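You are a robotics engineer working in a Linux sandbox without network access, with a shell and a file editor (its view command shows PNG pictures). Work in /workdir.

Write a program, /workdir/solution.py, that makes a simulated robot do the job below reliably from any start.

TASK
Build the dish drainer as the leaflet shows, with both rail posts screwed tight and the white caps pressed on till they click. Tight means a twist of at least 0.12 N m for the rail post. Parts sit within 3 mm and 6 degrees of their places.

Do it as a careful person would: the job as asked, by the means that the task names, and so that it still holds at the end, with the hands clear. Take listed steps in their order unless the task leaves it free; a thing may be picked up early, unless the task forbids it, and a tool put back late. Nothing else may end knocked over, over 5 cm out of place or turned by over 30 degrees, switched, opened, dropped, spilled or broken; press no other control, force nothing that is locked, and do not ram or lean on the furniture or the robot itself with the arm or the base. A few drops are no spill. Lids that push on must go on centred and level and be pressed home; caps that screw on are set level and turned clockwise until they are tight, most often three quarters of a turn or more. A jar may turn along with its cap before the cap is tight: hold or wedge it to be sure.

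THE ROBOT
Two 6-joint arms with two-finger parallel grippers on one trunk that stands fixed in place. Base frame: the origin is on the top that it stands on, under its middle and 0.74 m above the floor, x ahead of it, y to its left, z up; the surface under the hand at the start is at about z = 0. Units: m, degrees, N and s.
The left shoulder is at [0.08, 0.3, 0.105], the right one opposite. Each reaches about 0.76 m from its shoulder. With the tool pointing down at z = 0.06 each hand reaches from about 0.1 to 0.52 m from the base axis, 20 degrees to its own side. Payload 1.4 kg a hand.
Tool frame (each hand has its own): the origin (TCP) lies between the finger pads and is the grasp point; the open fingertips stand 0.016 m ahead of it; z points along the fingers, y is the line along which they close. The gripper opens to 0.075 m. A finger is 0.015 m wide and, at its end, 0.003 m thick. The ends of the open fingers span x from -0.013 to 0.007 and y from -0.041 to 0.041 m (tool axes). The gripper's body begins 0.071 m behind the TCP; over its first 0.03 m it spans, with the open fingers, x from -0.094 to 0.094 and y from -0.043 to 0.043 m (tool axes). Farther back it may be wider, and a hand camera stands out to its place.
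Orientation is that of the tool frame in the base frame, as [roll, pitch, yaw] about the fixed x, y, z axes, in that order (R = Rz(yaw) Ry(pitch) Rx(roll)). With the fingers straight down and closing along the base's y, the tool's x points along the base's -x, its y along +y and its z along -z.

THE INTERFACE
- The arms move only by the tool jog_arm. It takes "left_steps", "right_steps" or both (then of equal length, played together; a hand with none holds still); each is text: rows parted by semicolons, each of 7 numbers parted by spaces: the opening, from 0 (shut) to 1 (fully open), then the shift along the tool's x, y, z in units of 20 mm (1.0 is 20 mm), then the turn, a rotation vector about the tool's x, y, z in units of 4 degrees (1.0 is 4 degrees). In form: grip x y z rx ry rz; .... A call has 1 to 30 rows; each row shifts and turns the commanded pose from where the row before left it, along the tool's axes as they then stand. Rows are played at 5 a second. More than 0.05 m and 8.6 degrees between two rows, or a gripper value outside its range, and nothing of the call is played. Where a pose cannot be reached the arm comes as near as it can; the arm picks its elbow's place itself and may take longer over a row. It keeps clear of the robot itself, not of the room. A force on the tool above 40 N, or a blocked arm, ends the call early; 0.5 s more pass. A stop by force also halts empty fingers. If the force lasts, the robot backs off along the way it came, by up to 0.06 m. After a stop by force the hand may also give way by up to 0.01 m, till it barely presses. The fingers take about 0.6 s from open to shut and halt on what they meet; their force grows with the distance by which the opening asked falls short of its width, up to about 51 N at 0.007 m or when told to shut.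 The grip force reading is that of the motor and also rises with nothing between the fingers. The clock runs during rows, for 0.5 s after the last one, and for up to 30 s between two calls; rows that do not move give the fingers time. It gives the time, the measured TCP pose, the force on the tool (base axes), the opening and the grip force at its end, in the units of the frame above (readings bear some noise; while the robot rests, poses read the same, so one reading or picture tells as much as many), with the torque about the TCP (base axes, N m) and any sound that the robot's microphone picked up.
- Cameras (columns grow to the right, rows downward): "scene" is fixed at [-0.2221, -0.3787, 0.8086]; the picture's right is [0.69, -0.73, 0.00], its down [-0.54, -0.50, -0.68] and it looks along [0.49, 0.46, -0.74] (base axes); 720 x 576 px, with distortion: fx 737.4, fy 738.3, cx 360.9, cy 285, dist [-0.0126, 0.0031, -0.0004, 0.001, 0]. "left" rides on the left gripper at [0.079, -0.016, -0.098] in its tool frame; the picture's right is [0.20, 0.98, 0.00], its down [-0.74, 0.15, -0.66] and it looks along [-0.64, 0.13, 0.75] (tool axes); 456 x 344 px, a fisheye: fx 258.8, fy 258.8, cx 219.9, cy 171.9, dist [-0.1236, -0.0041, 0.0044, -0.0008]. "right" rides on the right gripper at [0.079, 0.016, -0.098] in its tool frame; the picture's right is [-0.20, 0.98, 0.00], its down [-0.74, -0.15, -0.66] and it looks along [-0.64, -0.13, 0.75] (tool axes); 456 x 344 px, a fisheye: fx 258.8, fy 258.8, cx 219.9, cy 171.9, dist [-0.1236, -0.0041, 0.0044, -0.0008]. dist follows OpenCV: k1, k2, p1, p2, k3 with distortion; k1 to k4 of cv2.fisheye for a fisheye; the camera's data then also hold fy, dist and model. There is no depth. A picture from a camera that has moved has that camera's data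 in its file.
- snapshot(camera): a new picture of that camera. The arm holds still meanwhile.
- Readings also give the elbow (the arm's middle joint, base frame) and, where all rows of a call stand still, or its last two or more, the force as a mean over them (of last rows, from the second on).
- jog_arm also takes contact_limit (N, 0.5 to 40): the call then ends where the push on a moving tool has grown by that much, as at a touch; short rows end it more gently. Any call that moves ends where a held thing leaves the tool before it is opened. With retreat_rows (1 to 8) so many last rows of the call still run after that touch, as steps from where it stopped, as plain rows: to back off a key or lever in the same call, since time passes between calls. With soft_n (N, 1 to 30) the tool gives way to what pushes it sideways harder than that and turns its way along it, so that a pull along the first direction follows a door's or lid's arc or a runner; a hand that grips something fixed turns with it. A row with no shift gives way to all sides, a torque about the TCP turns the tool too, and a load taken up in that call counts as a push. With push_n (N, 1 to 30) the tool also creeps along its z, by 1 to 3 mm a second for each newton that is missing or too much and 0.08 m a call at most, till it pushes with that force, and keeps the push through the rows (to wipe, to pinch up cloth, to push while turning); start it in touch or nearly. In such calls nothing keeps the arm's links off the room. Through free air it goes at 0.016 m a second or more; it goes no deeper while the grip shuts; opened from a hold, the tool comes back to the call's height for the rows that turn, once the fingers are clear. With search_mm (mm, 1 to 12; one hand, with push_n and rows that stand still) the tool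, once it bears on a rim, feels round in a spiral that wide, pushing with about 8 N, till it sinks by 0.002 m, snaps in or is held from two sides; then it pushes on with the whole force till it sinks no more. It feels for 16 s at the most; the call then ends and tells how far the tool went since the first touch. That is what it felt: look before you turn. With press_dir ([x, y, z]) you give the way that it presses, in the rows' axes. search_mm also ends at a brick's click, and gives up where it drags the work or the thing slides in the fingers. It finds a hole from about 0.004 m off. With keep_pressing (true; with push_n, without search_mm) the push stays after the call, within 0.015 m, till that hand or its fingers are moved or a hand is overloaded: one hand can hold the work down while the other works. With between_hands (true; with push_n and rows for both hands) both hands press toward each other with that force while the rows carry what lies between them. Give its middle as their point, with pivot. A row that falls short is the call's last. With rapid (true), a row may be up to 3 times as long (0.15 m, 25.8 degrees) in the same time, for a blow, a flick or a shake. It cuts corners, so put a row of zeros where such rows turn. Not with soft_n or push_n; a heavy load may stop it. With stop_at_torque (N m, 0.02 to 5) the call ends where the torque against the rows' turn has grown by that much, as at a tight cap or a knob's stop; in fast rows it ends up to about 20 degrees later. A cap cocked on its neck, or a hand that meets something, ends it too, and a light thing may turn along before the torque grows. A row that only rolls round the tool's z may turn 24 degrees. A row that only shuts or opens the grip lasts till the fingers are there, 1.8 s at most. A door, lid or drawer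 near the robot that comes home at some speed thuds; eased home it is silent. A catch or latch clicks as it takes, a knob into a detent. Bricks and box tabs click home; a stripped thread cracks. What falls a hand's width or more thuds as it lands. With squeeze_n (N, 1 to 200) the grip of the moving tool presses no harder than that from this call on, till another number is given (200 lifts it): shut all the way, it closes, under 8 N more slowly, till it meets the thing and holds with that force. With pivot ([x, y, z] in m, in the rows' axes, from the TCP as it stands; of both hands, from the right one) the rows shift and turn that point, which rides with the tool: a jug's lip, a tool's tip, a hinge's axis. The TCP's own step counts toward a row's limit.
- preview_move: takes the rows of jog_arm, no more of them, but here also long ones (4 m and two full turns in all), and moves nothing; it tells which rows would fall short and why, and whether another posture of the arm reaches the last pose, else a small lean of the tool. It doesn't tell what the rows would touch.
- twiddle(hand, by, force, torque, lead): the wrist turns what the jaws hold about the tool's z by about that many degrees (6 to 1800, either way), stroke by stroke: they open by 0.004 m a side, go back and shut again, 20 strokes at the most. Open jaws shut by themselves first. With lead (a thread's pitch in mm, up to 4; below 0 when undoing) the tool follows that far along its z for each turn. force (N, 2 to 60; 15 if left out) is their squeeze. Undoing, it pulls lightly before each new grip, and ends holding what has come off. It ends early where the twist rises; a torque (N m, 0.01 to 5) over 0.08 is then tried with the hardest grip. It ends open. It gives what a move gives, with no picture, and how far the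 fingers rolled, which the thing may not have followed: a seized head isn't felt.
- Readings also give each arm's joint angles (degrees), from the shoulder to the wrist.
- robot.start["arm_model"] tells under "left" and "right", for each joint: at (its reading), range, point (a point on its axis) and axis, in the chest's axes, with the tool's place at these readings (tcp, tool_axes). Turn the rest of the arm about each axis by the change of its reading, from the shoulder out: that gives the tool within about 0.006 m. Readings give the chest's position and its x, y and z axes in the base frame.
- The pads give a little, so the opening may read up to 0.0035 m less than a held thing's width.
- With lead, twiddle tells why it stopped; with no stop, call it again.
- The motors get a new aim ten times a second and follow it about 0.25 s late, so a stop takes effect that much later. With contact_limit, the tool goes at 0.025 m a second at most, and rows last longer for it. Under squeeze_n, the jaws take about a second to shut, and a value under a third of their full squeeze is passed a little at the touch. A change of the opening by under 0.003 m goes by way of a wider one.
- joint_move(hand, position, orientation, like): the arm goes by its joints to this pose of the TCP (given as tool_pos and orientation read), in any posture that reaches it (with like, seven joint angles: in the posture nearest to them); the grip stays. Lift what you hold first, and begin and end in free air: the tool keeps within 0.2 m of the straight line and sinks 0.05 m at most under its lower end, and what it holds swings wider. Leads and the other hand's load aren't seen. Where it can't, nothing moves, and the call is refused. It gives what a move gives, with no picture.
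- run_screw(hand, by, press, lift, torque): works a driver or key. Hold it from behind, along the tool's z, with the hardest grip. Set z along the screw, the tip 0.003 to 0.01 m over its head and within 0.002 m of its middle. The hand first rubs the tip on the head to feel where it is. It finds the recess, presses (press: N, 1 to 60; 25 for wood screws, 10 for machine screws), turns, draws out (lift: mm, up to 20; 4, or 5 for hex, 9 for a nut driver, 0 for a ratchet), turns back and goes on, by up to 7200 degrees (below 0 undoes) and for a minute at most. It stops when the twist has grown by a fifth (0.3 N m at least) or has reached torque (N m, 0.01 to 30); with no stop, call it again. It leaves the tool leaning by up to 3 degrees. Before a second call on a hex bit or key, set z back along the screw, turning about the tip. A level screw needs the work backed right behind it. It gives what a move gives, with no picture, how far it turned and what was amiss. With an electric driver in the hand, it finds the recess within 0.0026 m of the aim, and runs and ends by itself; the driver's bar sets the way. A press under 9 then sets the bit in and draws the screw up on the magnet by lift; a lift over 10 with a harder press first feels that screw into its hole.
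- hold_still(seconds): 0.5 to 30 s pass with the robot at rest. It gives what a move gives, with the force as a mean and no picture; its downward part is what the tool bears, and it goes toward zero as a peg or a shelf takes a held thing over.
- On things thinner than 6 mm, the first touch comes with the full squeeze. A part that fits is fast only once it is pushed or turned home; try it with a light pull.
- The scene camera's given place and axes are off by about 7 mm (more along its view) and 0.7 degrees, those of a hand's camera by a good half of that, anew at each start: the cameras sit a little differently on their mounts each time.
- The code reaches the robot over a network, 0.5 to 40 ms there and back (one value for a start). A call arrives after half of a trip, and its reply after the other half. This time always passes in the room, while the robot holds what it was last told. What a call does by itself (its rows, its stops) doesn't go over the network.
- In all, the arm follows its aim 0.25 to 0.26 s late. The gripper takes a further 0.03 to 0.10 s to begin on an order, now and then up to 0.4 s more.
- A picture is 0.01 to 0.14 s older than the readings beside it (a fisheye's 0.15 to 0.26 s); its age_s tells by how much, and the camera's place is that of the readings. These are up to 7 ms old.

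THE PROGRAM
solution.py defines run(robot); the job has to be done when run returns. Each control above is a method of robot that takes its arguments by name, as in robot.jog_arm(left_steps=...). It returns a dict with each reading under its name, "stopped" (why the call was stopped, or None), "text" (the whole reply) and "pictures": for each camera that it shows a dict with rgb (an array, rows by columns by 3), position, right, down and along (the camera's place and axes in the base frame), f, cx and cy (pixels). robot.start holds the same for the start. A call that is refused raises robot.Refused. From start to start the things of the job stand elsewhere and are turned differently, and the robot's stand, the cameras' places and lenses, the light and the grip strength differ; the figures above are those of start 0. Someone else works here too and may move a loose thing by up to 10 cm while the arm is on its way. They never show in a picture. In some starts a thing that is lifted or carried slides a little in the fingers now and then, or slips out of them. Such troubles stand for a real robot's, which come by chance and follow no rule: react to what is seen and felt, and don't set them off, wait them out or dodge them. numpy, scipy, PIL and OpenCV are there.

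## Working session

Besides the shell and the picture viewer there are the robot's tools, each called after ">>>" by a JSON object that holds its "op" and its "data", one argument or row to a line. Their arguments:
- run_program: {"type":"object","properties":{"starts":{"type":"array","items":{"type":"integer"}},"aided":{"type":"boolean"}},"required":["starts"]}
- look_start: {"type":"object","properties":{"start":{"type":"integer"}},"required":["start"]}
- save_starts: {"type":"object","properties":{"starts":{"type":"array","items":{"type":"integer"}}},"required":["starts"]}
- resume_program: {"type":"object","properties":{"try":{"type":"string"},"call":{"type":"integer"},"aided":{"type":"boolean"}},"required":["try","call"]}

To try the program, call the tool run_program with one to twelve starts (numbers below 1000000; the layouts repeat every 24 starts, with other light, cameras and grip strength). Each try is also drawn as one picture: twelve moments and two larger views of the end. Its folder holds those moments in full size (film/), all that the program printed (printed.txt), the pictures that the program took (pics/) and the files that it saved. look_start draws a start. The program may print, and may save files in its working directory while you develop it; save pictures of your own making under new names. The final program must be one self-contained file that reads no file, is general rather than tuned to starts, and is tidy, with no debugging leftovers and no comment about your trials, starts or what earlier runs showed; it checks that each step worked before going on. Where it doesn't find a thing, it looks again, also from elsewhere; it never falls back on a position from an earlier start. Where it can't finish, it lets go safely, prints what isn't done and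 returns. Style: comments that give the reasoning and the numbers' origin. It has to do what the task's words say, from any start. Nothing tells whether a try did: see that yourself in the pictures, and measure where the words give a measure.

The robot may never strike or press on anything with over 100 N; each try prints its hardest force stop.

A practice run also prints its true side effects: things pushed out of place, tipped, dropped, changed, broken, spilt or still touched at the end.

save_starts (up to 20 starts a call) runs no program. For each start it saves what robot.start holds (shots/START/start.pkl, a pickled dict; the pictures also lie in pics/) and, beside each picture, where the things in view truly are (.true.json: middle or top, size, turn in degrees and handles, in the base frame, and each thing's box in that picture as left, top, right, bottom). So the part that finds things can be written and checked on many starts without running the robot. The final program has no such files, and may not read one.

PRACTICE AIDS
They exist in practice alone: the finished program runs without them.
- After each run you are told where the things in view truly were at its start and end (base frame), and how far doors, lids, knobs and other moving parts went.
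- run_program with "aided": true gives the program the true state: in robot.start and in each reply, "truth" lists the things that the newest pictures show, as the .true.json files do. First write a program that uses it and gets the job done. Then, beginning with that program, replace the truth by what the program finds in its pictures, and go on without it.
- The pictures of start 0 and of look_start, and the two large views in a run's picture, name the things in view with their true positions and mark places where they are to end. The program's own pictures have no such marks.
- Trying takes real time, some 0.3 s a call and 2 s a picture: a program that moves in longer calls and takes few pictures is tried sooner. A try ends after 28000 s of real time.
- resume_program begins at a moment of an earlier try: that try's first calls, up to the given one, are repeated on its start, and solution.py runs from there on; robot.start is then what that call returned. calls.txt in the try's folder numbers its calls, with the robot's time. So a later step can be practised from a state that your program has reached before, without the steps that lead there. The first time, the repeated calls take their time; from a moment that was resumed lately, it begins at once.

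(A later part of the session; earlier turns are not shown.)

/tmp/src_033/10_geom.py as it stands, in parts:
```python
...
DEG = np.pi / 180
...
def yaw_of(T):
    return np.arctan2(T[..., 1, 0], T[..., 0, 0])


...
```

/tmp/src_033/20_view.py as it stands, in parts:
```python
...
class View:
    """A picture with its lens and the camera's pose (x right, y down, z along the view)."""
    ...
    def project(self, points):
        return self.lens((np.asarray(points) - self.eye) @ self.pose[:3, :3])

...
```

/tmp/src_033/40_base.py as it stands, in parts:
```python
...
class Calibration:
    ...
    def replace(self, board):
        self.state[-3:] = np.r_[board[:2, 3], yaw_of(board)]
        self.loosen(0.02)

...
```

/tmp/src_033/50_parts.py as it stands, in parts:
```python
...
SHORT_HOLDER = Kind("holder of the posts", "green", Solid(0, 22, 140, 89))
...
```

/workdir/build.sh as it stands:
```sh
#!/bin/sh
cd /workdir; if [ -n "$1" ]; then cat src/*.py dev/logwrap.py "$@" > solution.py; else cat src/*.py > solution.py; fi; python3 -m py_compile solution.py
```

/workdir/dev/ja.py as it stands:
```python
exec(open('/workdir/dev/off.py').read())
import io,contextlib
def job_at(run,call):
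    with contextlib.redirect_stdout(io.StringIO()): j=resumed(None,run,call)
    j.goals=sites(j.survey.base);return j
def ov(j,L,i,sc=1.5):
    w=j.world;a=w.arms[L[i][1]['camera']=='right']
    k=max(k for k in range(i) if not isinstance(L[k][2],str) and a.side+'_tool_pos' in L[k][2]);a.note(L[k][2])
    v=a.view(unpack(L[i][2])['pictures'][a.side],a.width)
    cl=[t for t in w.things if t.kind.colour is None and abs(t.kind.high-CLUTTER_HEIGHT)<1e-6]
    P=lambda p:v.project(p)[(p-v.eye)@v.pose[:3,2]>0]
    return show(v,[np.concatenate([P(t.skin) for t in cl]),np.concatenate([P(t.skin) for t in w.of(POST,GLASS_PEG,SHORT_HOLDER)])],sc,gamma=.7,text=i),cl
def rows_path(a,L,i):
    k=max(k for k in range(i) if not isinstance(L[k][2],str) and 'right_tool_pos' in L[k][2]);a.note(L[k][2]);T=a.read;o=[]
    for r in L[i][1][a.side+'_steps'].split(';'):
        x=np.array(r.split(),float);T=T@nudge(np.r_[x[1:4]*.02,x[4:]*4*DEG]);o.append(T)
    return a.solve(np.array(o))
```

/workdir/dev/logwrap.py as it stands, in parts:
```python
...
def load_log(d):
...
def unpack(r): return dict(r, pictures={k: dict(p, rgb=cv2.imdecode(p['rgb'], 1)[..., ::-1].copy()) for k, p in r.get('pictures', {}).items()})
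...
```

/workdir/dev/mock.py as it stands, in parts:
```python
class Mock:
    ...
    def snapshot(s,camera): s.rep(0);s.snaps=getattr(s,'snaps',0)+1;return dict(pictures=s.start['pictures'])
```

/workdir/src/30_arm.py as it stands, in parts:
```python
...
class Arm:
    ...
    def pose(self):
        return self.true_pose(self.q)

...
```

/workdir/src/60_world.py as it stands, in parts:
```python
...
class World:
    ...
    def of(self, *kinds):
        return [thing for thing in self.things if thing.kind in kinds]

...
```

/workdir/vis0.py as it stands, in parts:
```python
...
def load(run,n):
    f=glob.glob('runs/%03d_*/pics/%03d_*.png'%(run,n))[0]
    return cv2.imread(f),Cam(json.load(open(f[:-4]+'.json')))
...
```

>>> {"op": "run_program", "data": {
  "starts": [44,92,68,116,20,5],
  "aided": true
}}

```text
start 44: the program ran to its end; ended at 325 s after 140 calls; force stops 0; side effects: du coarse was pushed out of place; picture: runs/039_start44/film.png
truly, at the start (base frame, m): drainer base middle [0.302, 0.064, 0.014], turned -97.0 degrees; plate peg middle [0.267, 0.387, 0.054], turned -100.0 degrees; plate peg middle [0.311, 0.379, 0.054], turned -100.0 degrees; plate peg middle [0.355, 0.371, 0.054], turned -100.0 degrees; plate peg middle [0.4, 0.362, 0.054], turned -100.0 degrees; plate peg middle [0.444, 0.354, 0.054], turned -100.0 degrees; plate peg middle [0.257, 0.334, 0.054], turned -100.0 degrees; plate peg middle [0.301, 0.326, 0.054], turned -100.0 degrees; plate peg middle [0.346, 0.317, 0.054], turned -100.0 degrees; plate peg middle [0.39, 0.309, 0.054], turned -100.0 degrees; plate peg middle [0.434, 0.301, 0.054], turned -100.0 degrees; glass peg middle [-0.13, -0.231, 0.006], turned 104.0 degrees; glass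 peg middle [0.13, -0.148, 0.006], turned -87.0 degrees; glass peg middle [0.236, -0.127, 0.006], turned 60.0 degrees; cloth rail middle [0.158, 0.083, 0.008], turned -88.0 degrees; cutlery cup middle [0.049, -0.112, 0.05], turned -7.0 degrees
truly, at the end (base frame, m): drainer base middle [0.302, 0.064, 0.014], turned -97.0 degrees; plate peg middle [0.267, 0.387, 0.054], turned -100.0 degrees; plate peg middle [0.311, 0.379, 0.054], turned -100.0 degrees; plate peg middle [0.355, 0.371, 0.054], turned -100.0 degrees; plate peg middle [0.4, 0.362, 0.054], turned -100.0 degrees; plate peg middle [0.444, 0.354, 0.054], turned -100.0 degrees; plate peg middle [0.257, 0.334, 0.054], turned -100.0 degrees; plate peg middle [0.301, 0.326, 0.054], turned -100.0 degrees; plate peg middle [0.346, 0.317, 0.054], turned -100.0 degrees; plate peg middle [0.39, 0.309, 0.054], turned -100.0 degrees; plate peg middle [0.434, 0.301, 0.054], turned -100.0 degrees; glass peg middle [-0.13, -0.231, 0.006], turned 104.0 degrees; glass peg middle [0.13, -0.148, 0.006], turned -87.0 degrees; glass peg middle [0.236, -0.127, 0.006], turned 60.0 degrees; cloth rail middle [0.158, 0.083, 0.008], turned -88.0 degrees; cutlery cup middle [0.049, -0.112, 0.05], turned -7.0 degrees

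start 92: the program ran to its end; ended at 365 s after 161 calls; force stops 0; side effects: none; picture: runs/039_start92/film.png
truly, at the start (base frame, m): drainer base middle [0.302, 0.064, 0.014], turned -97.0 degrees; plate peg middle [0.267, 0.387, 0.054], turned -100.0 degrees; plate peg middle [0.311, 0.379, 0.054], turned -100.0 degrees; plate peg middle [0.355, 0.371, 0.054], turned -100.0 degrees; plate peg middle [0.4, 0.362, 0.054], turned -100.0 degrees; plate peg middle [0.444, 0.354, 0.054], turned -100.0 degrees; plate peg middle [0.257, 0.334, 0.054], turned -100.0 degrees; plate peg middle [0.301, 0.326, 0.054], turned -100.0 degrees; plate peg middle [0.346, 0.317, 0.054], turned -100.0 degrees; plate peg middle [0.39, 0.309, 0.054], turned -100.0 degrees; plate peg middle [0.434, 0.301, 0.054], turned -100.0 degrees; glass peg middle [-0.13, -0.231, 0.006], turned 104.0 degrees; glass peg middle [0.13, -0.148, 0.006], turned -87.0 degrees; glass peg middle [0.236, -0.127, 0.006], turned 60.0 degrees; cloth rail middle [0.158, 0.083, 0.008], turned -88.0 degrees; cutlery cup middle [0.049, -0.112, 0.05], turned -7.0 degrees
truly, at the end (base frame, m): drainer base middle [0.302, 0.064, 0.014], turned -97.0 degrees; plate peg middle [0.267, 0.387, 0.054], turned -100.0 degrees; plate peg middle [0.311, 0.379, 0.054], turned -100.0 degrees; plate peg middle [0.257, 0.334, 0.054], turned -100.0 degrees; plate peg middle [0.301, 0.326, 0.054], turned -100.0 degrees; plate peg middle [0.346, 0.317, 0.054], turned -100.0 degrees; plate peg middle [0.39, 0.309, 0.054], turned -100.0 degrees; glass peg middle [-0.13, -0.231, 0.006], turned 104.0 degrees; glass peg middle [0.13, -0.148, 0.006], turned -87.0 degrees; glass peg middle [0.236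, -0.127, 0.006], turned 60.0 degrees; cloth rail middle [0.158, 0.083, 0.008], turned -88.0 degrees; cutlery cup middle [0.049, -0.112, 0.05], turned -7.0 degrees; peg cap middle [0.415, -0.252, 0.011], turned 34.0 degrees; peg cap middle [0.134, -0.072, 0.011], turned 164.0 degrees; peg cap middle [0.148, -0.126, 0.011], turned 163.0 degrees; rail post middle [0.222, -0.195, 0.033], turned 124.0 degrees

start 68: the program ran to its end; ended at 464 s after 212 calls; force stops 0; side effects: none; picture: runs/039_start68/film.png
truly, at the start (base frame, m): drainer base middle [0.302, 0.064, 0.014], turned -97.0 degrees; plate peg middle [0.267, 0.387, 0.054], turned -100.0 degrees; plate peg middle [0.311, 0.379, 0.054], turned -100.0 degrees; plate peg middle [0.355, 0.371, 0.054], turned -100.0 degrees; plate peg middle [0.4, 0.362, 0.054], turned -100.0 degrees; plate peg middle [0.444, 0.354, 0.054], turned -100.0 degrees; plate peg middle [0.257, 0.334, 0.054], turned -100.0 degrees; plate peg middle [0.301, 0.326, 0.054], turned -100.0 degrees; plate peg middle [0.346, 0.317, 0.054], turned -100.0 degrees; plate peg middle [0.39, 0.309, 0.054], turned -100.0 degrees; plate peg middle [0.434, 0.301, 0.054], turned -100.0 degrees; glass peg middle [-0.13, -0.231, 0.006], turned 104.0 degrees; glass peg middle [0.13, -0.148, 0.006], turned -87.0 degrees; glass peg middle [0.236, -0.127, 0.006], turned 60.0 degrees; cloth rail middle [0.158, 0.083, 0.008], turned -88.0 degrees; cutlery cup middle [0.049, -0.112, 0.05], turned -7.0 degrees
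truly, at the end (base frame, m): drainer base middle [0.302, 0.064, 0.014], turned -97.0 degrees; plate peg middle [0.267, 0.387, 0.054], turned -100.0 degrees; plate peg middle [0.311, 0.379, 0.054], turned -100.0 degrees; plate peg middle [0.355, 0.371, 0.054], turned -100.0 degrees; plate peg middle [0.4, 0.362, 0.054], turned -100.0 degrees; plate peg middle [0.444, 0.354, 0.054], turned -100.0 degrees; plate peg middle [0.257, 0.334, 0.054], turned -100.0 degrees; plate peg middle [0.301, 0.326, 0.054], turned -100.0 degrees; plate peg middle [0.346, 0.317, 0.054], turned -100.0 degrees; plate peg middle [0.39, 0.309, 0.054], turned -100.0 degrees; plate peg middle [0.434, 0.301, 0.054], turned -100.0 degrees; glass peg middle [-0.13, -0.231, 0.006], turned 104.0 degrees; glass peg middle [0.13, -0.148, 0.006], turned -87.0 degrees; glass peg middle [0.236, -0.127, 0.006], turned 60.0 degrees; cloth rail middle [0.16, 0.092, 0.008], turned -85.0 degrees; cutlery cup middle [0.049, -0.112, 0.05], turned -7.0 degrees

start 116: the program ran to its end; ended at 241 s after 105 calls; force stops 0; side effects: none; picture: runs/039_start116/film.png
truly, at the start (base frame, m): drainer base middle [0.302, 0.064, 0.014], turned -97.0 degrees; plate peg middle [0.267, 0.387, 0.054], turned -100.0 degrees; plate peg middle [0.311, 0.379, 0.054], turned -100.0 degrees; plate peg middle [0.355, 0.371, 0.054], turned -100.0 degrees; plate peg middle [0.4, 0.362, 0.054], turned -100.0 degrees; plate peg middle [0.444, 0.354, 0.054], turned -100.0 degrees; plate peg middle [0.257, 0.334, 0.054], turned -100.0 degrees; plate peg middle [0.301, 0.326, 0.054], turned -100.0 degrees; plate peg middle [0.346, 0.317, 0.054], turned -100.0 degrees; plate peg middle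 [0.39, 0.309, 0.054], turned -100.0 degrees; plate peg middle [0.434, 0.301, 0.054], turned -100.0 degrees; glass peg middle [-0.13, -0.231, 0.006], turned 104.0 degrees; glass peg middle [0.13, -0.148, 0.006], turned -87.0 degrees; glass peg middle [0.236, -0.127, 0.006], turned 60.0 degrees; cloth rail middle [0.158, 0.083, 0.008], turned -88.0 degrees; cutlery cup middle [0.049, -0.112, 0.05], turned -7.0 degrees
truly, at the end (base frame, m): drainer base middle [0.302, 0.064, 0.014], turned -97.0 degrees; plate peg middle [0.267, 0.387, 0.054], turned -100.0 degrees; plate peg middle [0.311, 0.379, 0.054], turned -100.0 degrees; plate peg middle [0.355, 0.371, 0.054], turned -100.0 degrees; plate peg middle [0.4, 0.362, 0.054], turned -100.0 degrees; plate peg middle [0.444, 0.354, 0.054], turned -100.0 degrees; plate peg middle [0.257, 0.334, 0.054], turned -100.0 degrees; plate peg middle [0.301, 0.326, 0.054], turned -100.0 degrees; plate peg middle [0.346, 0.317, 0.054], turned -100.0 degrees; plate peg middle [0.39, 0.309, 0.054], turned -100.0 degrees; plate peg middle [0.434, 0.301, 0.054], turned -100.0 degrees; glass peg middle [-0.13, -0.231, 0.006], turned 104.0 degrees; glass peg middle [0.13, -0.148, 0.006], turned -87.0 degrees; glass peg middle [0.236, -0.127, 0.006], turned 60.0 degrees; cloth rail middle [0.158, 0.082, 0.008], turned -88.0 degrees; cutlery cup middle [0.049, -0.112, 0.05], turned -7.0 degrees

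start 20: the program ran to its end; ended at 352 s after 160 calls; force stops 0; side effects: du coarse was pushed out of place; picture: runs/039_start20/film.png
truly, at the start (base frame, m): drainer base middle [0.302, 0.064, 0.014], turned -97.0 degrees; plate peg middle [0.267, 0.387, 0.054], turned -100.0 degrees; plate peg middle [0.311, 0.379, 0.054], turned -100.0 degrees; plate peg middle [0.355, 0.371, 0.054], turned -100.0 degrees; plate peg middle [0.4, 0.362, 0.054], turned -100.0 degrees; plate peg middle [0.444, 0.354, 0.054], turned -100.0 degrees; plate peg middle [0.257, 0.334, 0.054], turned -100.0 degrees; plate peg middle [0.301, 0.326, 0.054], turned -100.0 degrees; plate peg middle [0.346, 0.317, 0.054], turned -100.0 degrees; plate peg middle [0.39, 0.309, 0.054], turned -100.0 degrees; plate peg middle [0.434, 0.301, 0.054], turned -100.0 degrees; glass peg middle [-0.13, -0.231, 0.006], turned 104.0 degrees; glass peg middle [0.13, -0.148, 0.006], turned -87.0 degrees; glass peg middle [0.236, -0.127, 0.006], turned 60.0 degrees; cloth rail middle [0.158, 0.083, 0.008], turned -88.0 degrees; cutlery cup middle [0.049, -0.112, 0.05], turned -7.0 degrees
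truly, at the end (base frame, m): drainer base middle [0.302, 0.064, 0.014], turned -97.0 degrees; plate peg middle [0.267, 0.387, 0.054], turned -100.0 degrees; plate peg middle [0.311, 0.379, 0.054], turned -100.0 degrees; plate peg middle [0.355, 0.371, 0.054], turned -100.0 degrees; plate peg middle [0.4, 0.362, 0.054], turned -100.0 degrees; plate peg middle [0.444, 0.354, 0.054], turned -100.0 degrees; plate peg middle [0.257, 0.334, 0.054], turned -100.0 degrees; plate peg middle [0.301, 0.326, 0.054], turned -100.0 degrees; plate peg middle [0.346, 0.317, 0.054], turned -100.0 degrees; plate peg middle [0.39, 0.309, 0.054], turned -100.0 degrees; plate peg middle [0.434, 0.301, 0.054], turned -100.0 degrees; glass peg middle [-0.13, -0.231, 0.006], turned 104.0 degrees; glass peg middle [0.13, -0.148, 0.006], turned -87.0 degrees; glass peg middle [0.236, -0.127, 0.006], turned 60.0 degrees; cloth rail middle [0.158, 0.083, 0.008], turned -88.0 degrees; cutlery cup middle [0.049, -0.112, 0.05], turned -7.0 degrees

start 5: the program ran to its end; ended at 229 s after 109 calls; force stops 0; side effects: none; picture: runs/039_start5/film.png
truly, at the start (base frame, m): drainer base middle [0.381, 0.094, 0.014], turned -88.0 degrees; plate peg middle [0.287, 0.418, 0.054], turned -99.0 degrees; plate peg middle [0.332, 0.412, 0.054], turned -99.0 degrees; plate peg middle [0.376, 0.405, 0.054], turned -99.0 degrees; plate peg middle [0.421, 0.398, 0.054], turned -99.0 degrees; plate peg middle [0.465, 0.392, 0.054], turned -99.0 degrees; plate peg middle [0.279, 0.365, 0.054], turned -99.0 degrees; plate peg middle [0.324, 0.358, 0.054], turned -99.0 degrees; plate peg middle [0.368, 0.352, 0.054], turned -99.0 degrees; plate peg middle [0.413,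 0.345, 0.054], turned -99.0 degrees; plate peg middle [0.457, 0.338, 0.054], turned -99.0 degrees; glass peg middle [0.275, -0.143, 0.074], turned -86.0 degrees; glass peg middle [0.325, -0.14, 0.074], turned -86.0 degrees; glass peg middle [0.375, -0.137, 0.074], turned -86.0 degrees; cloth rail middle [0.232, 0.147, 0.008], turned -82.0 degrees; cutlery cup middle [0.131, -0.02, 0.05], turned -81.0 degrees
truly, at the end (base frame, m): drainer base middle [0.381, 0.094, 0.014], turned -88.0 degrees; plate peg middle [0.287, 0.418, 0.054], turned -99.0 degrees; plate peg middle [0.332, 0.412, 0.054], turned -99.0 degrees; plate peg middle [0.279, 0.365, 0.054], turned -99.0 degrees; glass peg middle [0.275, -0.143, 0.074], turned -86.0 degrees; glass peg middle [0.325, -0.14, 0.074], turned -86.0 degrees; glass peg middle [0.375, -0.137, 0.074], turned -86.0 degrees; cloth rail middle [0.232, 0.147, 0.008], turned -82.0 degrees; cutlery cup middle [0.131, -0.02, 0.05], turned -81.0 degrees; peg cap middle [0.199, -0.174, 0.011], turned -131.0 degrees; peg cap middle [0.238, -0.063, 0.011], turned 17.0 degrees; rail post middle [0.293, -0.192, 0.084], turned -86.0 degrees; rail post middle [0.363, -0.188, 0.084], turned -86.0 degrees
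```

```bash
cd /workdir; for s in 44 20 92 68 116 5; do echo == $s; grep -E "TEST|RESULT|pitch|Setback|aside|  at |shove|sight (cap|rail post)" runs/039_start$s/out.txt | cut -c1-130; done
```

```text
== 44
[100] TEST cap [112.93 204.     9.01] inf
[100] cap left pitch -22.00 cost 11.01 [112.93 204.     9.01] to [228.43 -57.41 142.  ] t 210.90
[104]   sight cap 0.91 [111.72 203.44  10.1 ] [-1.2  -0.56] [-0.04 -0.01]
[106]   at [1.13 0.61 1.83] tips 2.38 [2.  0.5 7. ]
[114] RESULT taken
[114] TEST rail post [ 242.01 -319.65   10.99] inf
[114] rail post right pitch 74.00 cost 34.27 [ 242.01 -319.65   10.99] to [247.79  45.91  85.5 ] t 242.30
[119]   sight rail post 0.88 [ 244.82 -320.78   10.65] [ 2.93 -2.09] [56.86  7.08]
[124]   at [-0.7   5.48  4.88] tips 9.99 [ 0.9  0.4 10.3]
[126]   drawn aside [-15.85] [-1.95]
[138] RESULT taken
== 20
[115] TEST cap [112.93 204.     9.  ] inf
[115] cap left pitch -22.00 cost 11.39 [112.93 204.     9.  ] to [228.25 -57.85 142.  ] t 232.30
[119]   sight cap 0.91 [112.03 203.59  10.25] [-0.89 -0.4 ] [-0.05 -0.01]
[123]   at [0.04 0.92 2.07] tips 3.00 [ 3.9 -1.3  7.4]
[132] RESULT taken
[132] TEST rail post [ 242.73 -320.68   10.99] inf
[132] rail post right pitch 66.00 cost 24.21 [ 242.73 -320.68   10.99] to [365.09 -11.58  85.5 ] t 281.10
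[137]   sight rail post 0.77 [ 244.33 -323.47   11.52] [ 1.69 -3.52] [56.82  7.36]
[142]   at [-3.73  6.84  7.4 ] tips 13.46 [ 1.9  0.3 10.5]
[144]   drawn aside [-7.76] [5.77]
[158] RESULT taken
== 92
[99] TEST cap [112.65 201.91   9.09] inf
[99] cap right pitch 34.00 cost 12.39 [112.65 201.91   9.09] to [229.42 -59.21 142.  ] t 202.80
[104]   sight cap 0.17 [123.14 208.21   9.  ] [10.49  6.29] [0. 0.]
Setback: the cap does not show where it was.
[120]   sight cap 0.15 [111.34 207.33   9.09] [-1.31  5.42] [0. 0.]
[120] cap right pitch 26.00 cost 1.06 [ 80.77 143.77   9.  ] to [229.42 -59.21 142.  ] t 278.10
[124]   sight cap 0.77 [ 78.32 147.06  10.07] [-2.45  3.31] [ 0.01 -0.11]
[129]   at [ 1.53 -0.16  1.94] tips 1.73 [ 0.7 -0.6  7.2]
[136] RESULT taken
[136] TEST rail post [ 243.94 -321.63   10.99] inf
[136] rail post right pitch 74.00 cost 30.80 [ 243.94 -321.63   10.99] to [248.56  44.15  85.5 ] t 312.40
[140]   sight rail post 0.85 [ 244.85 -324.49   12.21] [ 0.95 -3.18] [56.83  7.28]
[145]   at [-0.62  3.32  7.  ] tips 10.48 [ 2.   3.4 11.1]
[147]   drawn aside [-14.85] [-1.44]
[159] RESULT taken
== 68
[100] TEST cap [112.51 202.83   9.15] inf
[100] cap left pitch -30.00 cost 12.78 [112.51 202.83   9.15] to [229.23 -58.34 142.  ] t 207.40
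[103]   sight cap 0.91 [112.87 204.55  10.29] [0.36 1.71] [-0.02 -0.01]
[108]   at [-6.4   1.07  0.96] tips 5.33 [-1.  -1.1  5.6]
[115] RESULT taken
[115] TEST rail post [ 243.88 -322.43   10.97] inf
[115] shove rail post 25 right -0.47 [ 231.43 -351.77   24.54] [ 240.7  -323.23   24.54] [-0.17 -0.17 -0.97]
[120]   sight rail post nan [ 243.88 -322.43   10.97] [0. 0.] [56.91  6.67]
[189] rail post right pitch 66.00 cost 27.57 [ 251.81 -306.34   11.01] to [365.88 -11.52  85.5 ] t 406.00
[193]   sight rail post 0.88 [ 250.5  -307.87   12.65] [-1.31 -1.56] [57.04  5.43]
[196]   at [-1.48  1.75  5.21] tips 7.60 [2.3 2.3 7.4]
[210] RESULT taken
== 116
[62] TEST cap [112.67 203.44   9.  ] inf
[62] cap left pitch -22.00 cost 10.52 [112.67 203.44   9.  ] to [228.73 -57.96 142.  ] t 97.40
[66]   sight cap 0.91 [111.64 205.65  10.08] [-1.02  2.22] [-0.04 -0.  ]
[69]   at [0.56 0.61 2.88] tips 3.56 [ 2.2 -1.6  8.2]
[77] RESULT taken
[77] TEST rail post [ 242.04 -321.53   11.01] inf
[77] rail post right pitch 66.00 cost 24.02 [ 242.04 -321.53   11.01] to [365.48 -11.43  85.5 ] t 155.10
[82]   sight rail post 0.82 [ 244.38 -324.52   11.98] [ 2.45 -3.86] [56.82  7.4 ]
[87]   at [-2.7   7.38  4.7 ] tips 11.39 [ 1.5 -0.9  9.5]
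[89]   drawn aside [-19.17] [-7.82]
[102] RESULT taken
== 5
[64] TEST cap [ 134.36 -233.41    9.09] 3.21
[64] cap left pitch 42.00 cost 3.73 [ 134.36 -233.41    9.09] to [314.92  25.66 142.  ] t 112.50
[68]   sight cap 0.43 [ 129.48 -241.72    9.45] [-4.88 -8.32] [-0.01  0.03]
Setback: the cap does not show where it was.
[83]   sight cap 0.93 [ 136.62 -234.31    9.17] [ 2.26 -0.9 ] [-0. -0.]
[83] cap left pitch 42.00 cost 3.72 [ 136.62 -234.31    9.17] to [314.92  25.66 142.  ] t 163.30
[88]   sight cap 0.49 [ 131.56 -242.47    9.56] [-5.05 -8.16] [-0.04  0.02]
Setback: the left arm was held up (out of reach).
[90] cap left pitch 42.00 cost 4.15 [ 136.62 -234.31    9.17] to [314.92  25.66 142.  ] t 195.40
[95]   sight cap 0.40 [ 133.06 -240.53    9.46] [-3.56 -6.23] [-0.02  0.01]
[100]   at [4.67 0.62 3.95] tips 4.84 [ 1.  -0.8  7.1]
[107] RESULT taken
```

View /workdir/runs/039_start44/film.png

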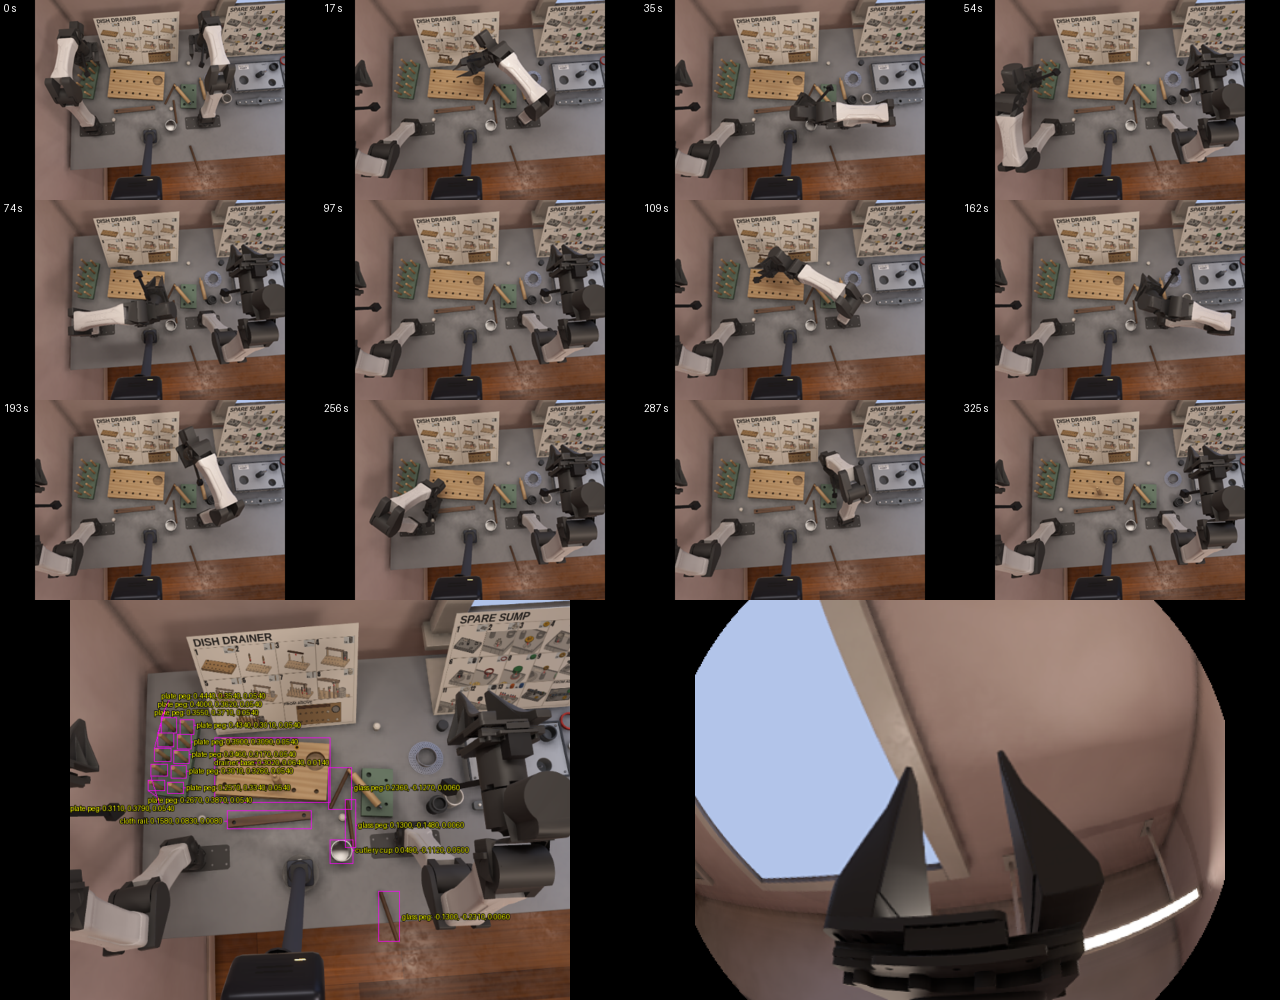

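```bash
cd /workdir; ls runs/039_start44/film runs/039_start20/film | tr '\n' ' '; sed -n 114,132p runs/039_start44/calls.txt | tr '\n' ';'; python3 - <<'E'
import cv2,glob,numpy as np
rows=[]
for r in ('039_start44','039_start20','039_start116'):
    fs=sorted(glob.glob(f'/workdir/runs/{r}/film/*'))
    ims=[cv2.imread(f) for f in fs]
    print(ims[0].shape,len(ims))
    rows.append(np.hstack([cv2.resize(ims[k][150:380,440:660],None,fx=1.5,fy=1.5,interpolation=cv2.INTER_CUBIC) for k in (7,9,10,11)]))
cv2.imwrite('/workdir/v/m.png',(255*(np.vstack(rows)/255)**.7).astype(np.uint8))
E
```

```text
runs/039_start20/film: 00_0s.png 01_17s.png 02_39s.png 03_57s.png 04_79s.png 05_102s.png 06_124s.png 07_175s.png 08_210s.png 09_264s.png 10_313s.png 11_352s.png  runs/039_start44/film: 00_0s.png 01_17s.png 02_35s.png 03_54s.png 04_74s.png 05_97s.png 06_109s.png 07_162s.png 08_193s.png 09_256s.png 10_287s.png 11_325s.png 114 267.8 s jog_arm;115 272.4 s jog_arm;116 277.5 s jog_arm;117 278.3 s joint_move;118 283.9 s jog_arm;119 283.9 s snapshot;120 286.1 s jog_arm;121 287.0 s jog_arm;122 288.0 s jog_arm;123 288.9 s jog_arm;124 290.3 s jog_arm;125 291.6 s jog_arm;126 293.4 s jog_arm;127 297.2 s jog_arm;128 298.7 s jog_arm;129 299.5 s joint_move;130 305.1 s jog_arm;131 305.1 s snapshot;132 307.4 s jog_arm;(400, 640, 3) 12
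(400, 640, 3) 12
(400, 640, 3) 12
```

View /workdir/v/m.png

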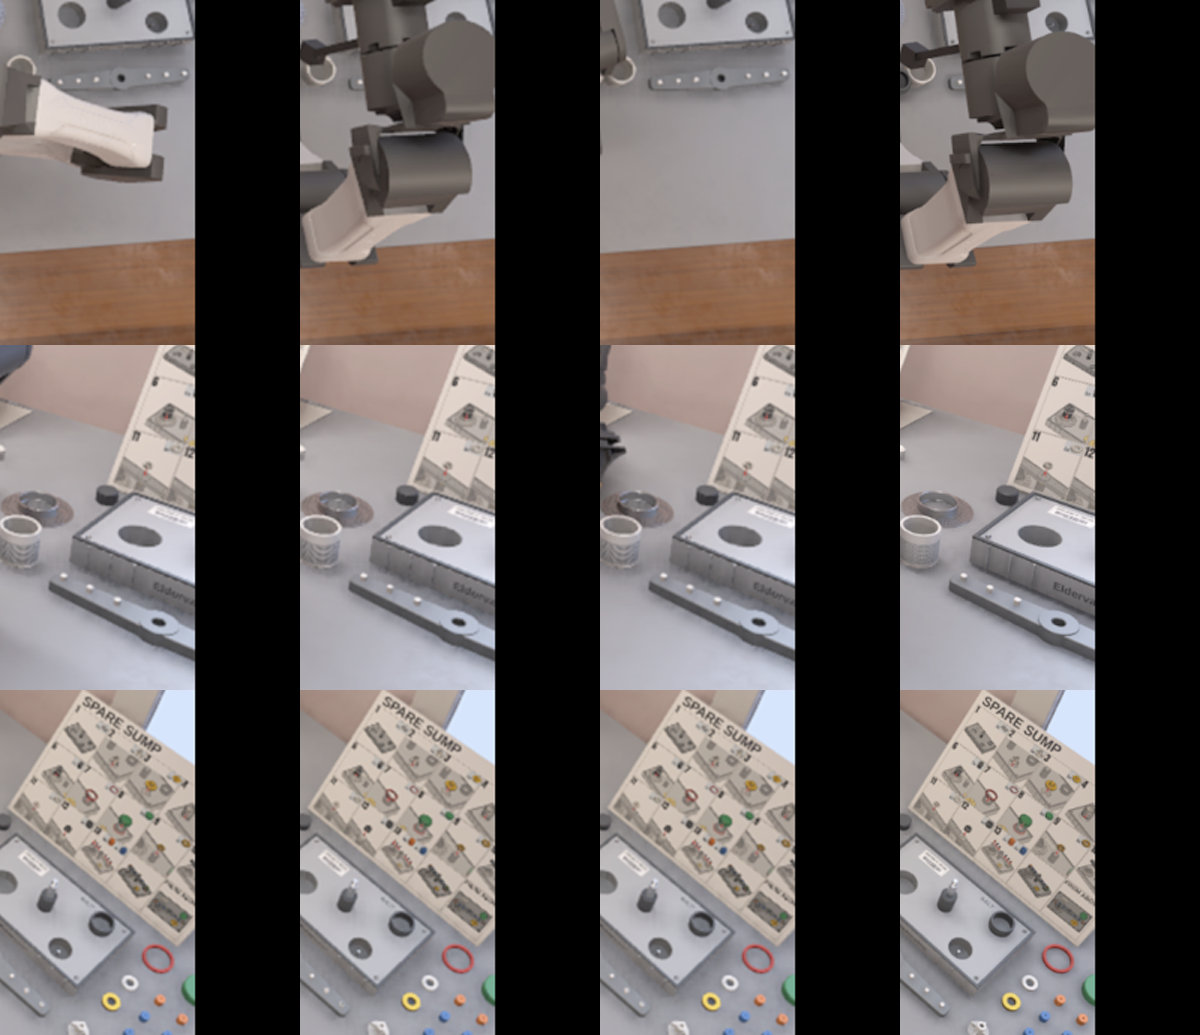

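```bash
cd /workdir; cat > dev/r1.py <<'E'


# replay logged calls with pictures in between
def main(robot):
    L = load_log('/workdir/runs/039_start20')
    for i in range(133, 148):
        name, kw, _ = L[i]
        if name == 'snapshot': continue
        getattr(robot, name)(**kw)
        if name == 'jog_arm' and 'right_steps' in kw:
            for c in ('scene', 'right'): cv2.imwrite('c%d_%s.png' % (i, c), np.asarray(robot.snapshot(camera=c)['pictures'][c]['rgb'])[..., ::-1])
E
./build.sh dev/r1.py; sed -n 130,150p runs/039_start20/calls.txt | tr '\n' ';'
```

```text
130 289.6 s snapshot;131 291.6 s jog_arm;132 292.9 s jog_arm;133 297.6 s jog_arm;134 302.8 s jog_arm;135 303.6 s joint_move;136 309.4 s jog_arm;137 309.4 s snapshot;138 311.6 s jog_arm;139 312.5 s jog_arm;140 313.5 s jog_arm;141 314.4 s jog_arm;142 315.8 s jog_arm;143 317.1 s jog_arm;144 318.9 s jog_arm;145 321.4 s jog_arm;146 322.8 s jog_arm;147 323.5 s joint_move;148 330.9 s jog_arm;149 330.9 s snapshot;150 333.1 s jog_arm;
```

>>> {"op": "resume_program", "data": {
  "try": "039_start20",
  "call": 132,
  "aided": true
}}

```text
start 20: the program ran to its end; ended at 321 s after 32 calls; force stops 0; side effects: dd post1 is still touched; picture: runs/040_start20/film.png
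truly, at the start (base frame, m): drainer base middle [0.302, 0.064, 0.014], turned -97.0 degrees; plate peg middle [0.267, 0.387, 0.054], turned -100.0 degrees; plate peg middle [0.311, 0.379, 0.054], turned -100.0 degrees; plate peg middle [0.355, 0.371, 0.054], turned -100.0 degrees; plate peg middle [0.4, 0.362, 0.054], turned -100.0 degrees; plate peg middle [0.444, 0.354, 0.054], turned -100.0 degrees; plate peg middle [0.257, 0.334, 0.054], turned -100.0 degrees; plate peg middle [0.301, 0.326, 0.054], turned -100.0 degrees; plate peg middle [0.346, 0.317, 0.054], turned -100.0 degrees; plate peg middle [0.39, 0.309, 0.054], turned -100.0 degrees; plate peg middle [0.434, 0.301, 0.054], turned -100.0 degrees; glass peg middle [-0.13, -0.231, 0.006], turned 104.0 degrees; glass peg middle [0.13, -0.148, 0.006], turned -87.0 degrees; glass peg middle [0.236, -0.127, 0.006], turned 60.0 degrees; cloth rail middle [0.158, 0.083, 0.008], turned -88.0 degrees; cutlery cup middle [0.049, -0.112, 0.05], turned -7.0 degrees
truly, at the end (base frame, m): drainer base middle [0.302, 0.064, 0.014], turned -97.0 degrees; plate peg middle [0.267, 0.387, 0.054], turned -100.0 degrees; plate peg middle [0.311, 0.379, 0.054], turned -100.0 degrees; plate peg middle [0.355, 0.371, 0.054], turned -100.0 degrees; plate peg middle [0.4, 0.362, 0.054], turned -100.0 degrees; plate peg middle [0.444, 0.354, 0.054], turned -100.0 degrees; plate peg middle [0.257, 0.334, 0.054], turned -100.0 degrees; plate peg middle [0.301, 0.326, 0.054], turned -100.0 degrees; plate peg middle [0.346, 0.317, 0.054], turned -100.0 degrees; plate peg middle [0.39, 0.309, 0.054], turned -100.0 degrees; plate peg middle [0.434, 0.301, 0.054], turned -100.0 degrees; glass peg middle [-0.13, -0.231,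 0.006], turned 104.0 degrees; glass peg middle [0.13, -0.148, 0.006], turned -87.0 degrees; glass peg middle [0.236, -0.127, 0.006], turned 60.0 degrees; cloth rail middle [0.158, 0.083, 0.008], turned -88.0 degrees; cutlery cup middle [0.049, -0.112, 0.05], turned -7.0 degrees
```

```bash
cd /workdir; ls runs/040_start20/c*_scene.png | tr '\n' ' '; python3 - <<'E'
import cv2,glob,numpy as np,json
exec(open('/workdir/dev/off.py').read())
L=load_log('/workdir/runs/039_start20'); v=View(unpack(L[0][2])['pictures']['scene']); x,y=v.project(np.array([.2,-.35,.03])).astype(int)
fs=sorted(glob.glob('/workdir/runs/040_start20/c*_scene.png'))
ims=[v.rgb[...,::-1].astype(np.uint8)]+[cv2.imread(f) for f in fs]
t=[cv2.putText(cv2.resize(im[y-70:y+60,x-70:x+70],None,fx=2.2,fy=2.2,interpolation=cv2.INTER_CUBIC),n[-13:-10],(3,14),0,.5,(0,255,255)) for im,n in zip(ims,['']+fs)]
t+=[0*t[0]]*(-len(t)%4)
cv2.imwrite('/workdir/v/m.png',(255*(np.vstack([np.hstack(t[i:i+4]) for i in range(0,len(t),4)])/255)**.6).astype(np.uint8))
E
```

```text
runs/040_start20/c136_scene.png runs/040_start20/c138_scene.png runs/040_start20/c139_scene.png runs/040_start20/c140_scene.png runs/040_start20/c141_scene.png runs/040_start20/c142_scene.png runs/040_start20/c143_scene.png runs/040_start20/c144_scene.png runs/040_start20/c145_scene.png 
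```

View /workdir/v/m.png

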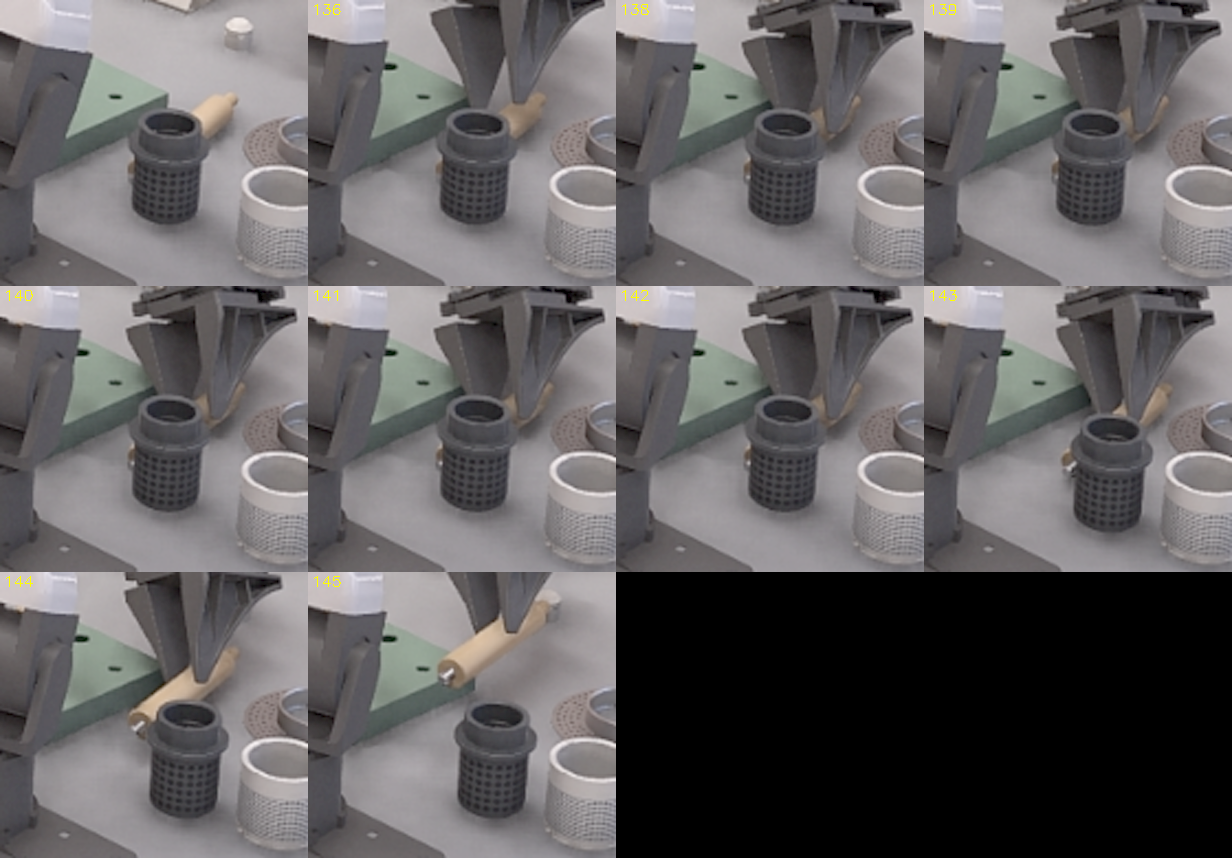

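```bash
cd /workdir; cat > /tmp/a.py <<'E'
exec(open('/workdir/dev/ja.py').read())
ims=[]
for run,st,call in (('039_start20',115,137),('039_start116',62,82)):
    j=job_at(run,st);w=j.world;L=load_log('/workdir/runs/'+run)
    h=w.of(SHORT_HOLDER)[0];print(h.pose[:2,3]*1000,yaw_of(h.pose)/DEG)
    ims.append(ov(j,L,call,1.4)[0])
cv2.imwrite('/workdir/v/m.png',np.hstack(ims))
E
python3 /tmp/a.py; grep -h "holder" runs/039_start{20,116,44}/out.txt | cut -c1-150; python3 -c "
import json
for t in json.load(open('/workdir/shots/20/pics/000_scene.true.json')):
    print(t) if 'peg' not in str(t) or 'holder' in str(t) else 0
" | cut -c1-200; sed -i "s/        getattr(robot, name)(\*\*kw)/        if i == 143: r = robot.jog_arm(right_steps=kw['right_steps'], squeeze_n=6); print(r['right_gripper_width'], r['right_gripper_force'], r['clock']); kw = dict(kw, right_steps='0 0 0 0 0 0 0;0 0 0 0 0 0 0;0 0 0 0 0 0 0')\n        r = getattr(robot, name)(**kw); print(i, r['right_gripper_width'], r['right_gripper_force'], r['clock'])/" dev/r1.py; ./build.sh dev/r1.py
```

```text
[ 214.48 -233.57] 173.4215031752647
[ 213.7 -233.7] 173.52735647607784
[67]   guess holder of the plate pegs 0.50 0.74 [357.96 343.3   11.  ] [0. 0. 1.]
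[67]   holder [357.88 343.31] 168.79 [0.93 0.96 0.93 0.84 0.89 0.82 0.89 0.83 0.9  0.77]
[67]   holder [357.88 343.31] -11.21 [0.77 0.9  0.83 0.89 0.82 0.89 0.84 0.93 0.96 0.93]
[67]   guess holder of the posts 0.64 0.83 [ 213.97 -233.27   10.99] [ 0. -0.  1.]
[67]   holder [ 214.48 -233.57] 173.42 [0.09 0.07 0.   0.06 0.15]
[67]   holder [ 214.02 -233.36] -6.58 [0.04 0.14 0.04 0.   0.08]
[62]   guess holder of the plate pegs 0.50 0.75 [357.67 343.11  10.99] [ 0. -0.  1.]
[62]   holder [357.62 343.15] 169.18 [0.93 0.94 0.95 0.84 0.88 0.81 0.86 0.83 0.89 0.68]
[62]   holder [357.62 343.15] -10.82 [0.68 0.89 0.83 0.86 0.81 0.88 0.84 0.95 0.94 0.93]
[62]   guess holder of the posts 0.58 0.80 [ 213.68 -233.65   11.13] [-0.  0.  1.]
[62]   holder [ 213.7 -233.7] 173.53 [0.09 0.07 0.02 0.05 0.13]
[62]   holder [ 213.74 -233.68] -6.46 [0.03 0.15 0.05 0.01 0.08]
[62]   guess holder of the plate pegs 0.49 0.72 [357.04 343.45  11.02] [0. 0. 1.]
[62]   holder [356.93 343.52] 169.14 [0.94 0.91 0.95 0.81 0.85 0.82 0.82 0.83 0.85 0.72]
[62]   holder [356.93 343.52] -10.86 [0.72 0.85 0.83 0.82 0.82 0.85 0.81 0.95 0.91 0.94]
[62]   guess holder of the posts 0.58 0.83 [ 214.07 -232.83   11.01] [ 0. -0.  1.]
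[62]   holder [ 214.28 -232.74] 173.48 [0.11 0.1  0.   0.01 0.13]
[62]   holder [ 214.26 -232.81] -6.59 [0.03 0.1  0.02 0.01 0.04]
time_s
things
```

View /workdir/v/m.png

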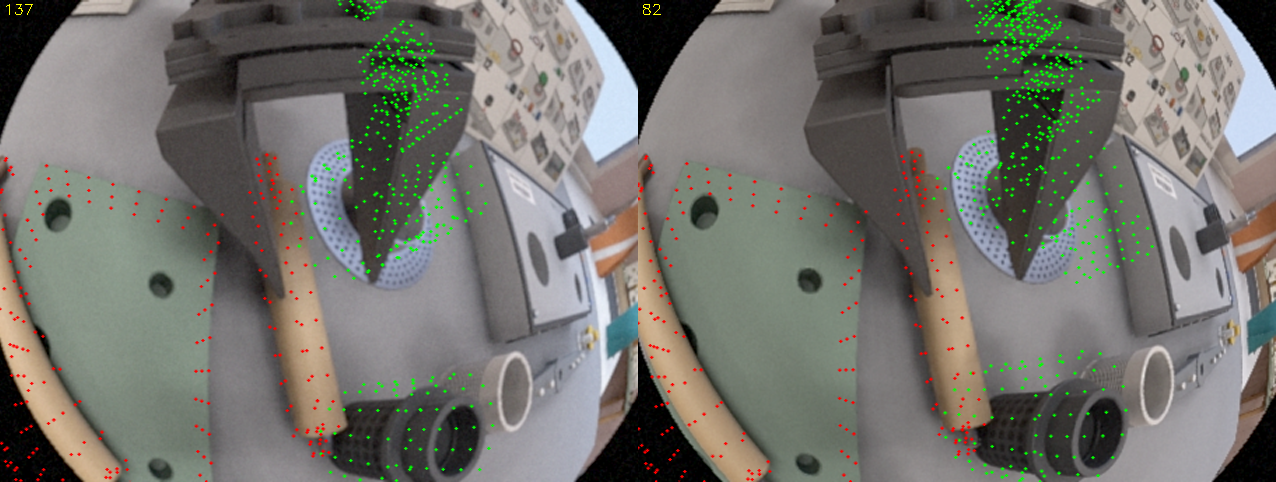

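>>> {"op": "resume_program", "data": {
  "try": "039_start20",
  "call": 132,
  "aided": true
}}

```text
start 20: the program ran to its end; ended at 323 s after 33 calls; force stops 0; side effects: dd post1 is still touched; picture: runs/041_start20/film.png
truly, at the start (base frame, m): drainer base middle [0.302, 0.064, 0.014], turned -97.0 degrees; plate peg middle [0.267, 0.387, 0.054], turned -100.0 degrees; plate peg middle [0.311, 0.379, 0.054], turned -100.0 degrees; plate peg middle [0.355, 0.371, 0.054], turned -100.0 degrees; plate peg middle [0.4, 0.362, 0.054], turned -100.0 degrees; plate peg middle [0.444, 0.354, 0.054], turned -100.0 degrees; plate peg middle [0.257, 0.334, 0.054], turned -100.0 degrees; plate peg middle [0.301, 0.326, 0.054], turned -100.0 degrees; plate peg middle [0.346, 0.317, 0.054], turned -100.0 degrees; plate peg middle [0.39, 0.309, 0.054], turned -100.0 degrees; plate peg middle [0.434, 0.301, 0.054], turned -100.0 degrees; glass peg middle [-0.13, -0.231, 0.006], turned 104.0 degrees; glass peg middle [0.13, -0.148, 0.006], turned -87.0 degrees; glass peg middle [0.236, -0.127, 0.006], turned 60.0 degrees; cloth rail middle [0.158, 0.083, 0.008], turned -88.0 degrees; cutlery cup middle [0.049, -0.112, 0.05], turned -7.0 degrees
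truly, at the end (base frame, m): drainer base middle [0.302, 0.064, 0.014], turned -97.0 degrees; plate peg middle [0.267, 0.387, 0.054], turned -100.0 degrees; plate peg middle [0.311, 0.379, 0.054], turned -100.0 degrees; plate peg middle [0.355, 0.371, 0.054], turned -100.0 degrees; plate peg middle [0.4, 0.362, 0.054], turned -100.0 degrees; plate peg middle [0.444, 0.354, 0.054], turned -100.0 degrees; plate peg middle [0.257, 0.334, 0.054], turned -100.0 degrees; plate peg middle [0.301, 0.326, 0.054], turned -100.0 degrees; plate peg middle [0.346, 0.317, 0.054], turned -100.0 degrees; plate peg middle [0.39, 0.309, 0.054], turned -100.0 degrees; plate peg middle [0.434, 0.301, 0.054], turned -100.0 degrees; glass peg middle [-0.13, -0.231, 0.006], turned 104.0 degrees; glass peg middle [0.13, -0.148, 0.006], turned -87.0 degrees; glass peg middle [0.236, -0.127, 0.006], turned 60.0 degrees; cloth rail middle [0.158, 0.083, 0.008], turned -88.0 degrees; cutlery cup middle [0.049, -0.112, 0.05], turned -7.0 degrees
```

```bash
cd /workdir; cat runs/041_start20/out.txt; cat > dev/r1v.py <<'E'
exec(open('/workdir/dev/off.py').read())
L=load_log('/workdir/runs/039_start20'); v=View(unpack(L[0][2])['pictures']['scene']); x,y=v.project(np.array([.2,-.35,.03])).astype(int)
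fs=sorted(glob.glob('/workdir/runs/%s/c*_scene.png'%sys.argv[1]))[-4:]
ims=[cv2.imread(f) for f in fs]
t=[cv2.putText(cv2.resize(im[y-70:y+60,x-70:x+70],None,fx=2.2,fy=2.2,interpolation=cv2.INTER_CUBIC),n[-13:-10],(3,14),0,.5,(0,255,255)) for im,n in zip(ims,fs)]
u=[cv2.resize(cv2.imread(f.replace('scene','right'))[::-1,::-1][30:,70:-48],t[0].shape[1::-1]) for f in fs]
cv2.imwrite('/workdir/v/m.png',(255*(np.vstack([np.hstack(t),np.hstack(u)])/255)**.6).astype(np.uint8))
E
python3 dev/r1v.py 041_start20
```

```text
133 0.03 0.1 294.9
134 0.03 0.1 300.0
135 0.03 0.0 300.8
136 0.0319 0.1 306.5
138 0.0319 0.0 308.8
139 0.0316 0.1 309.9
140 0.0316 0.1 311.0
141 0.0314 0.0 312.1
142 0.0316 0.1 313.6
0.0213 9.0 315.6
143 0.0204 52.6 316.8
144 0.0204 52.8 318.6
145 0.0204 52.9 320.7
146 0.0204 52.6 322.2
147 0.0204 51.9 323.0
real 70 cpu 1
```

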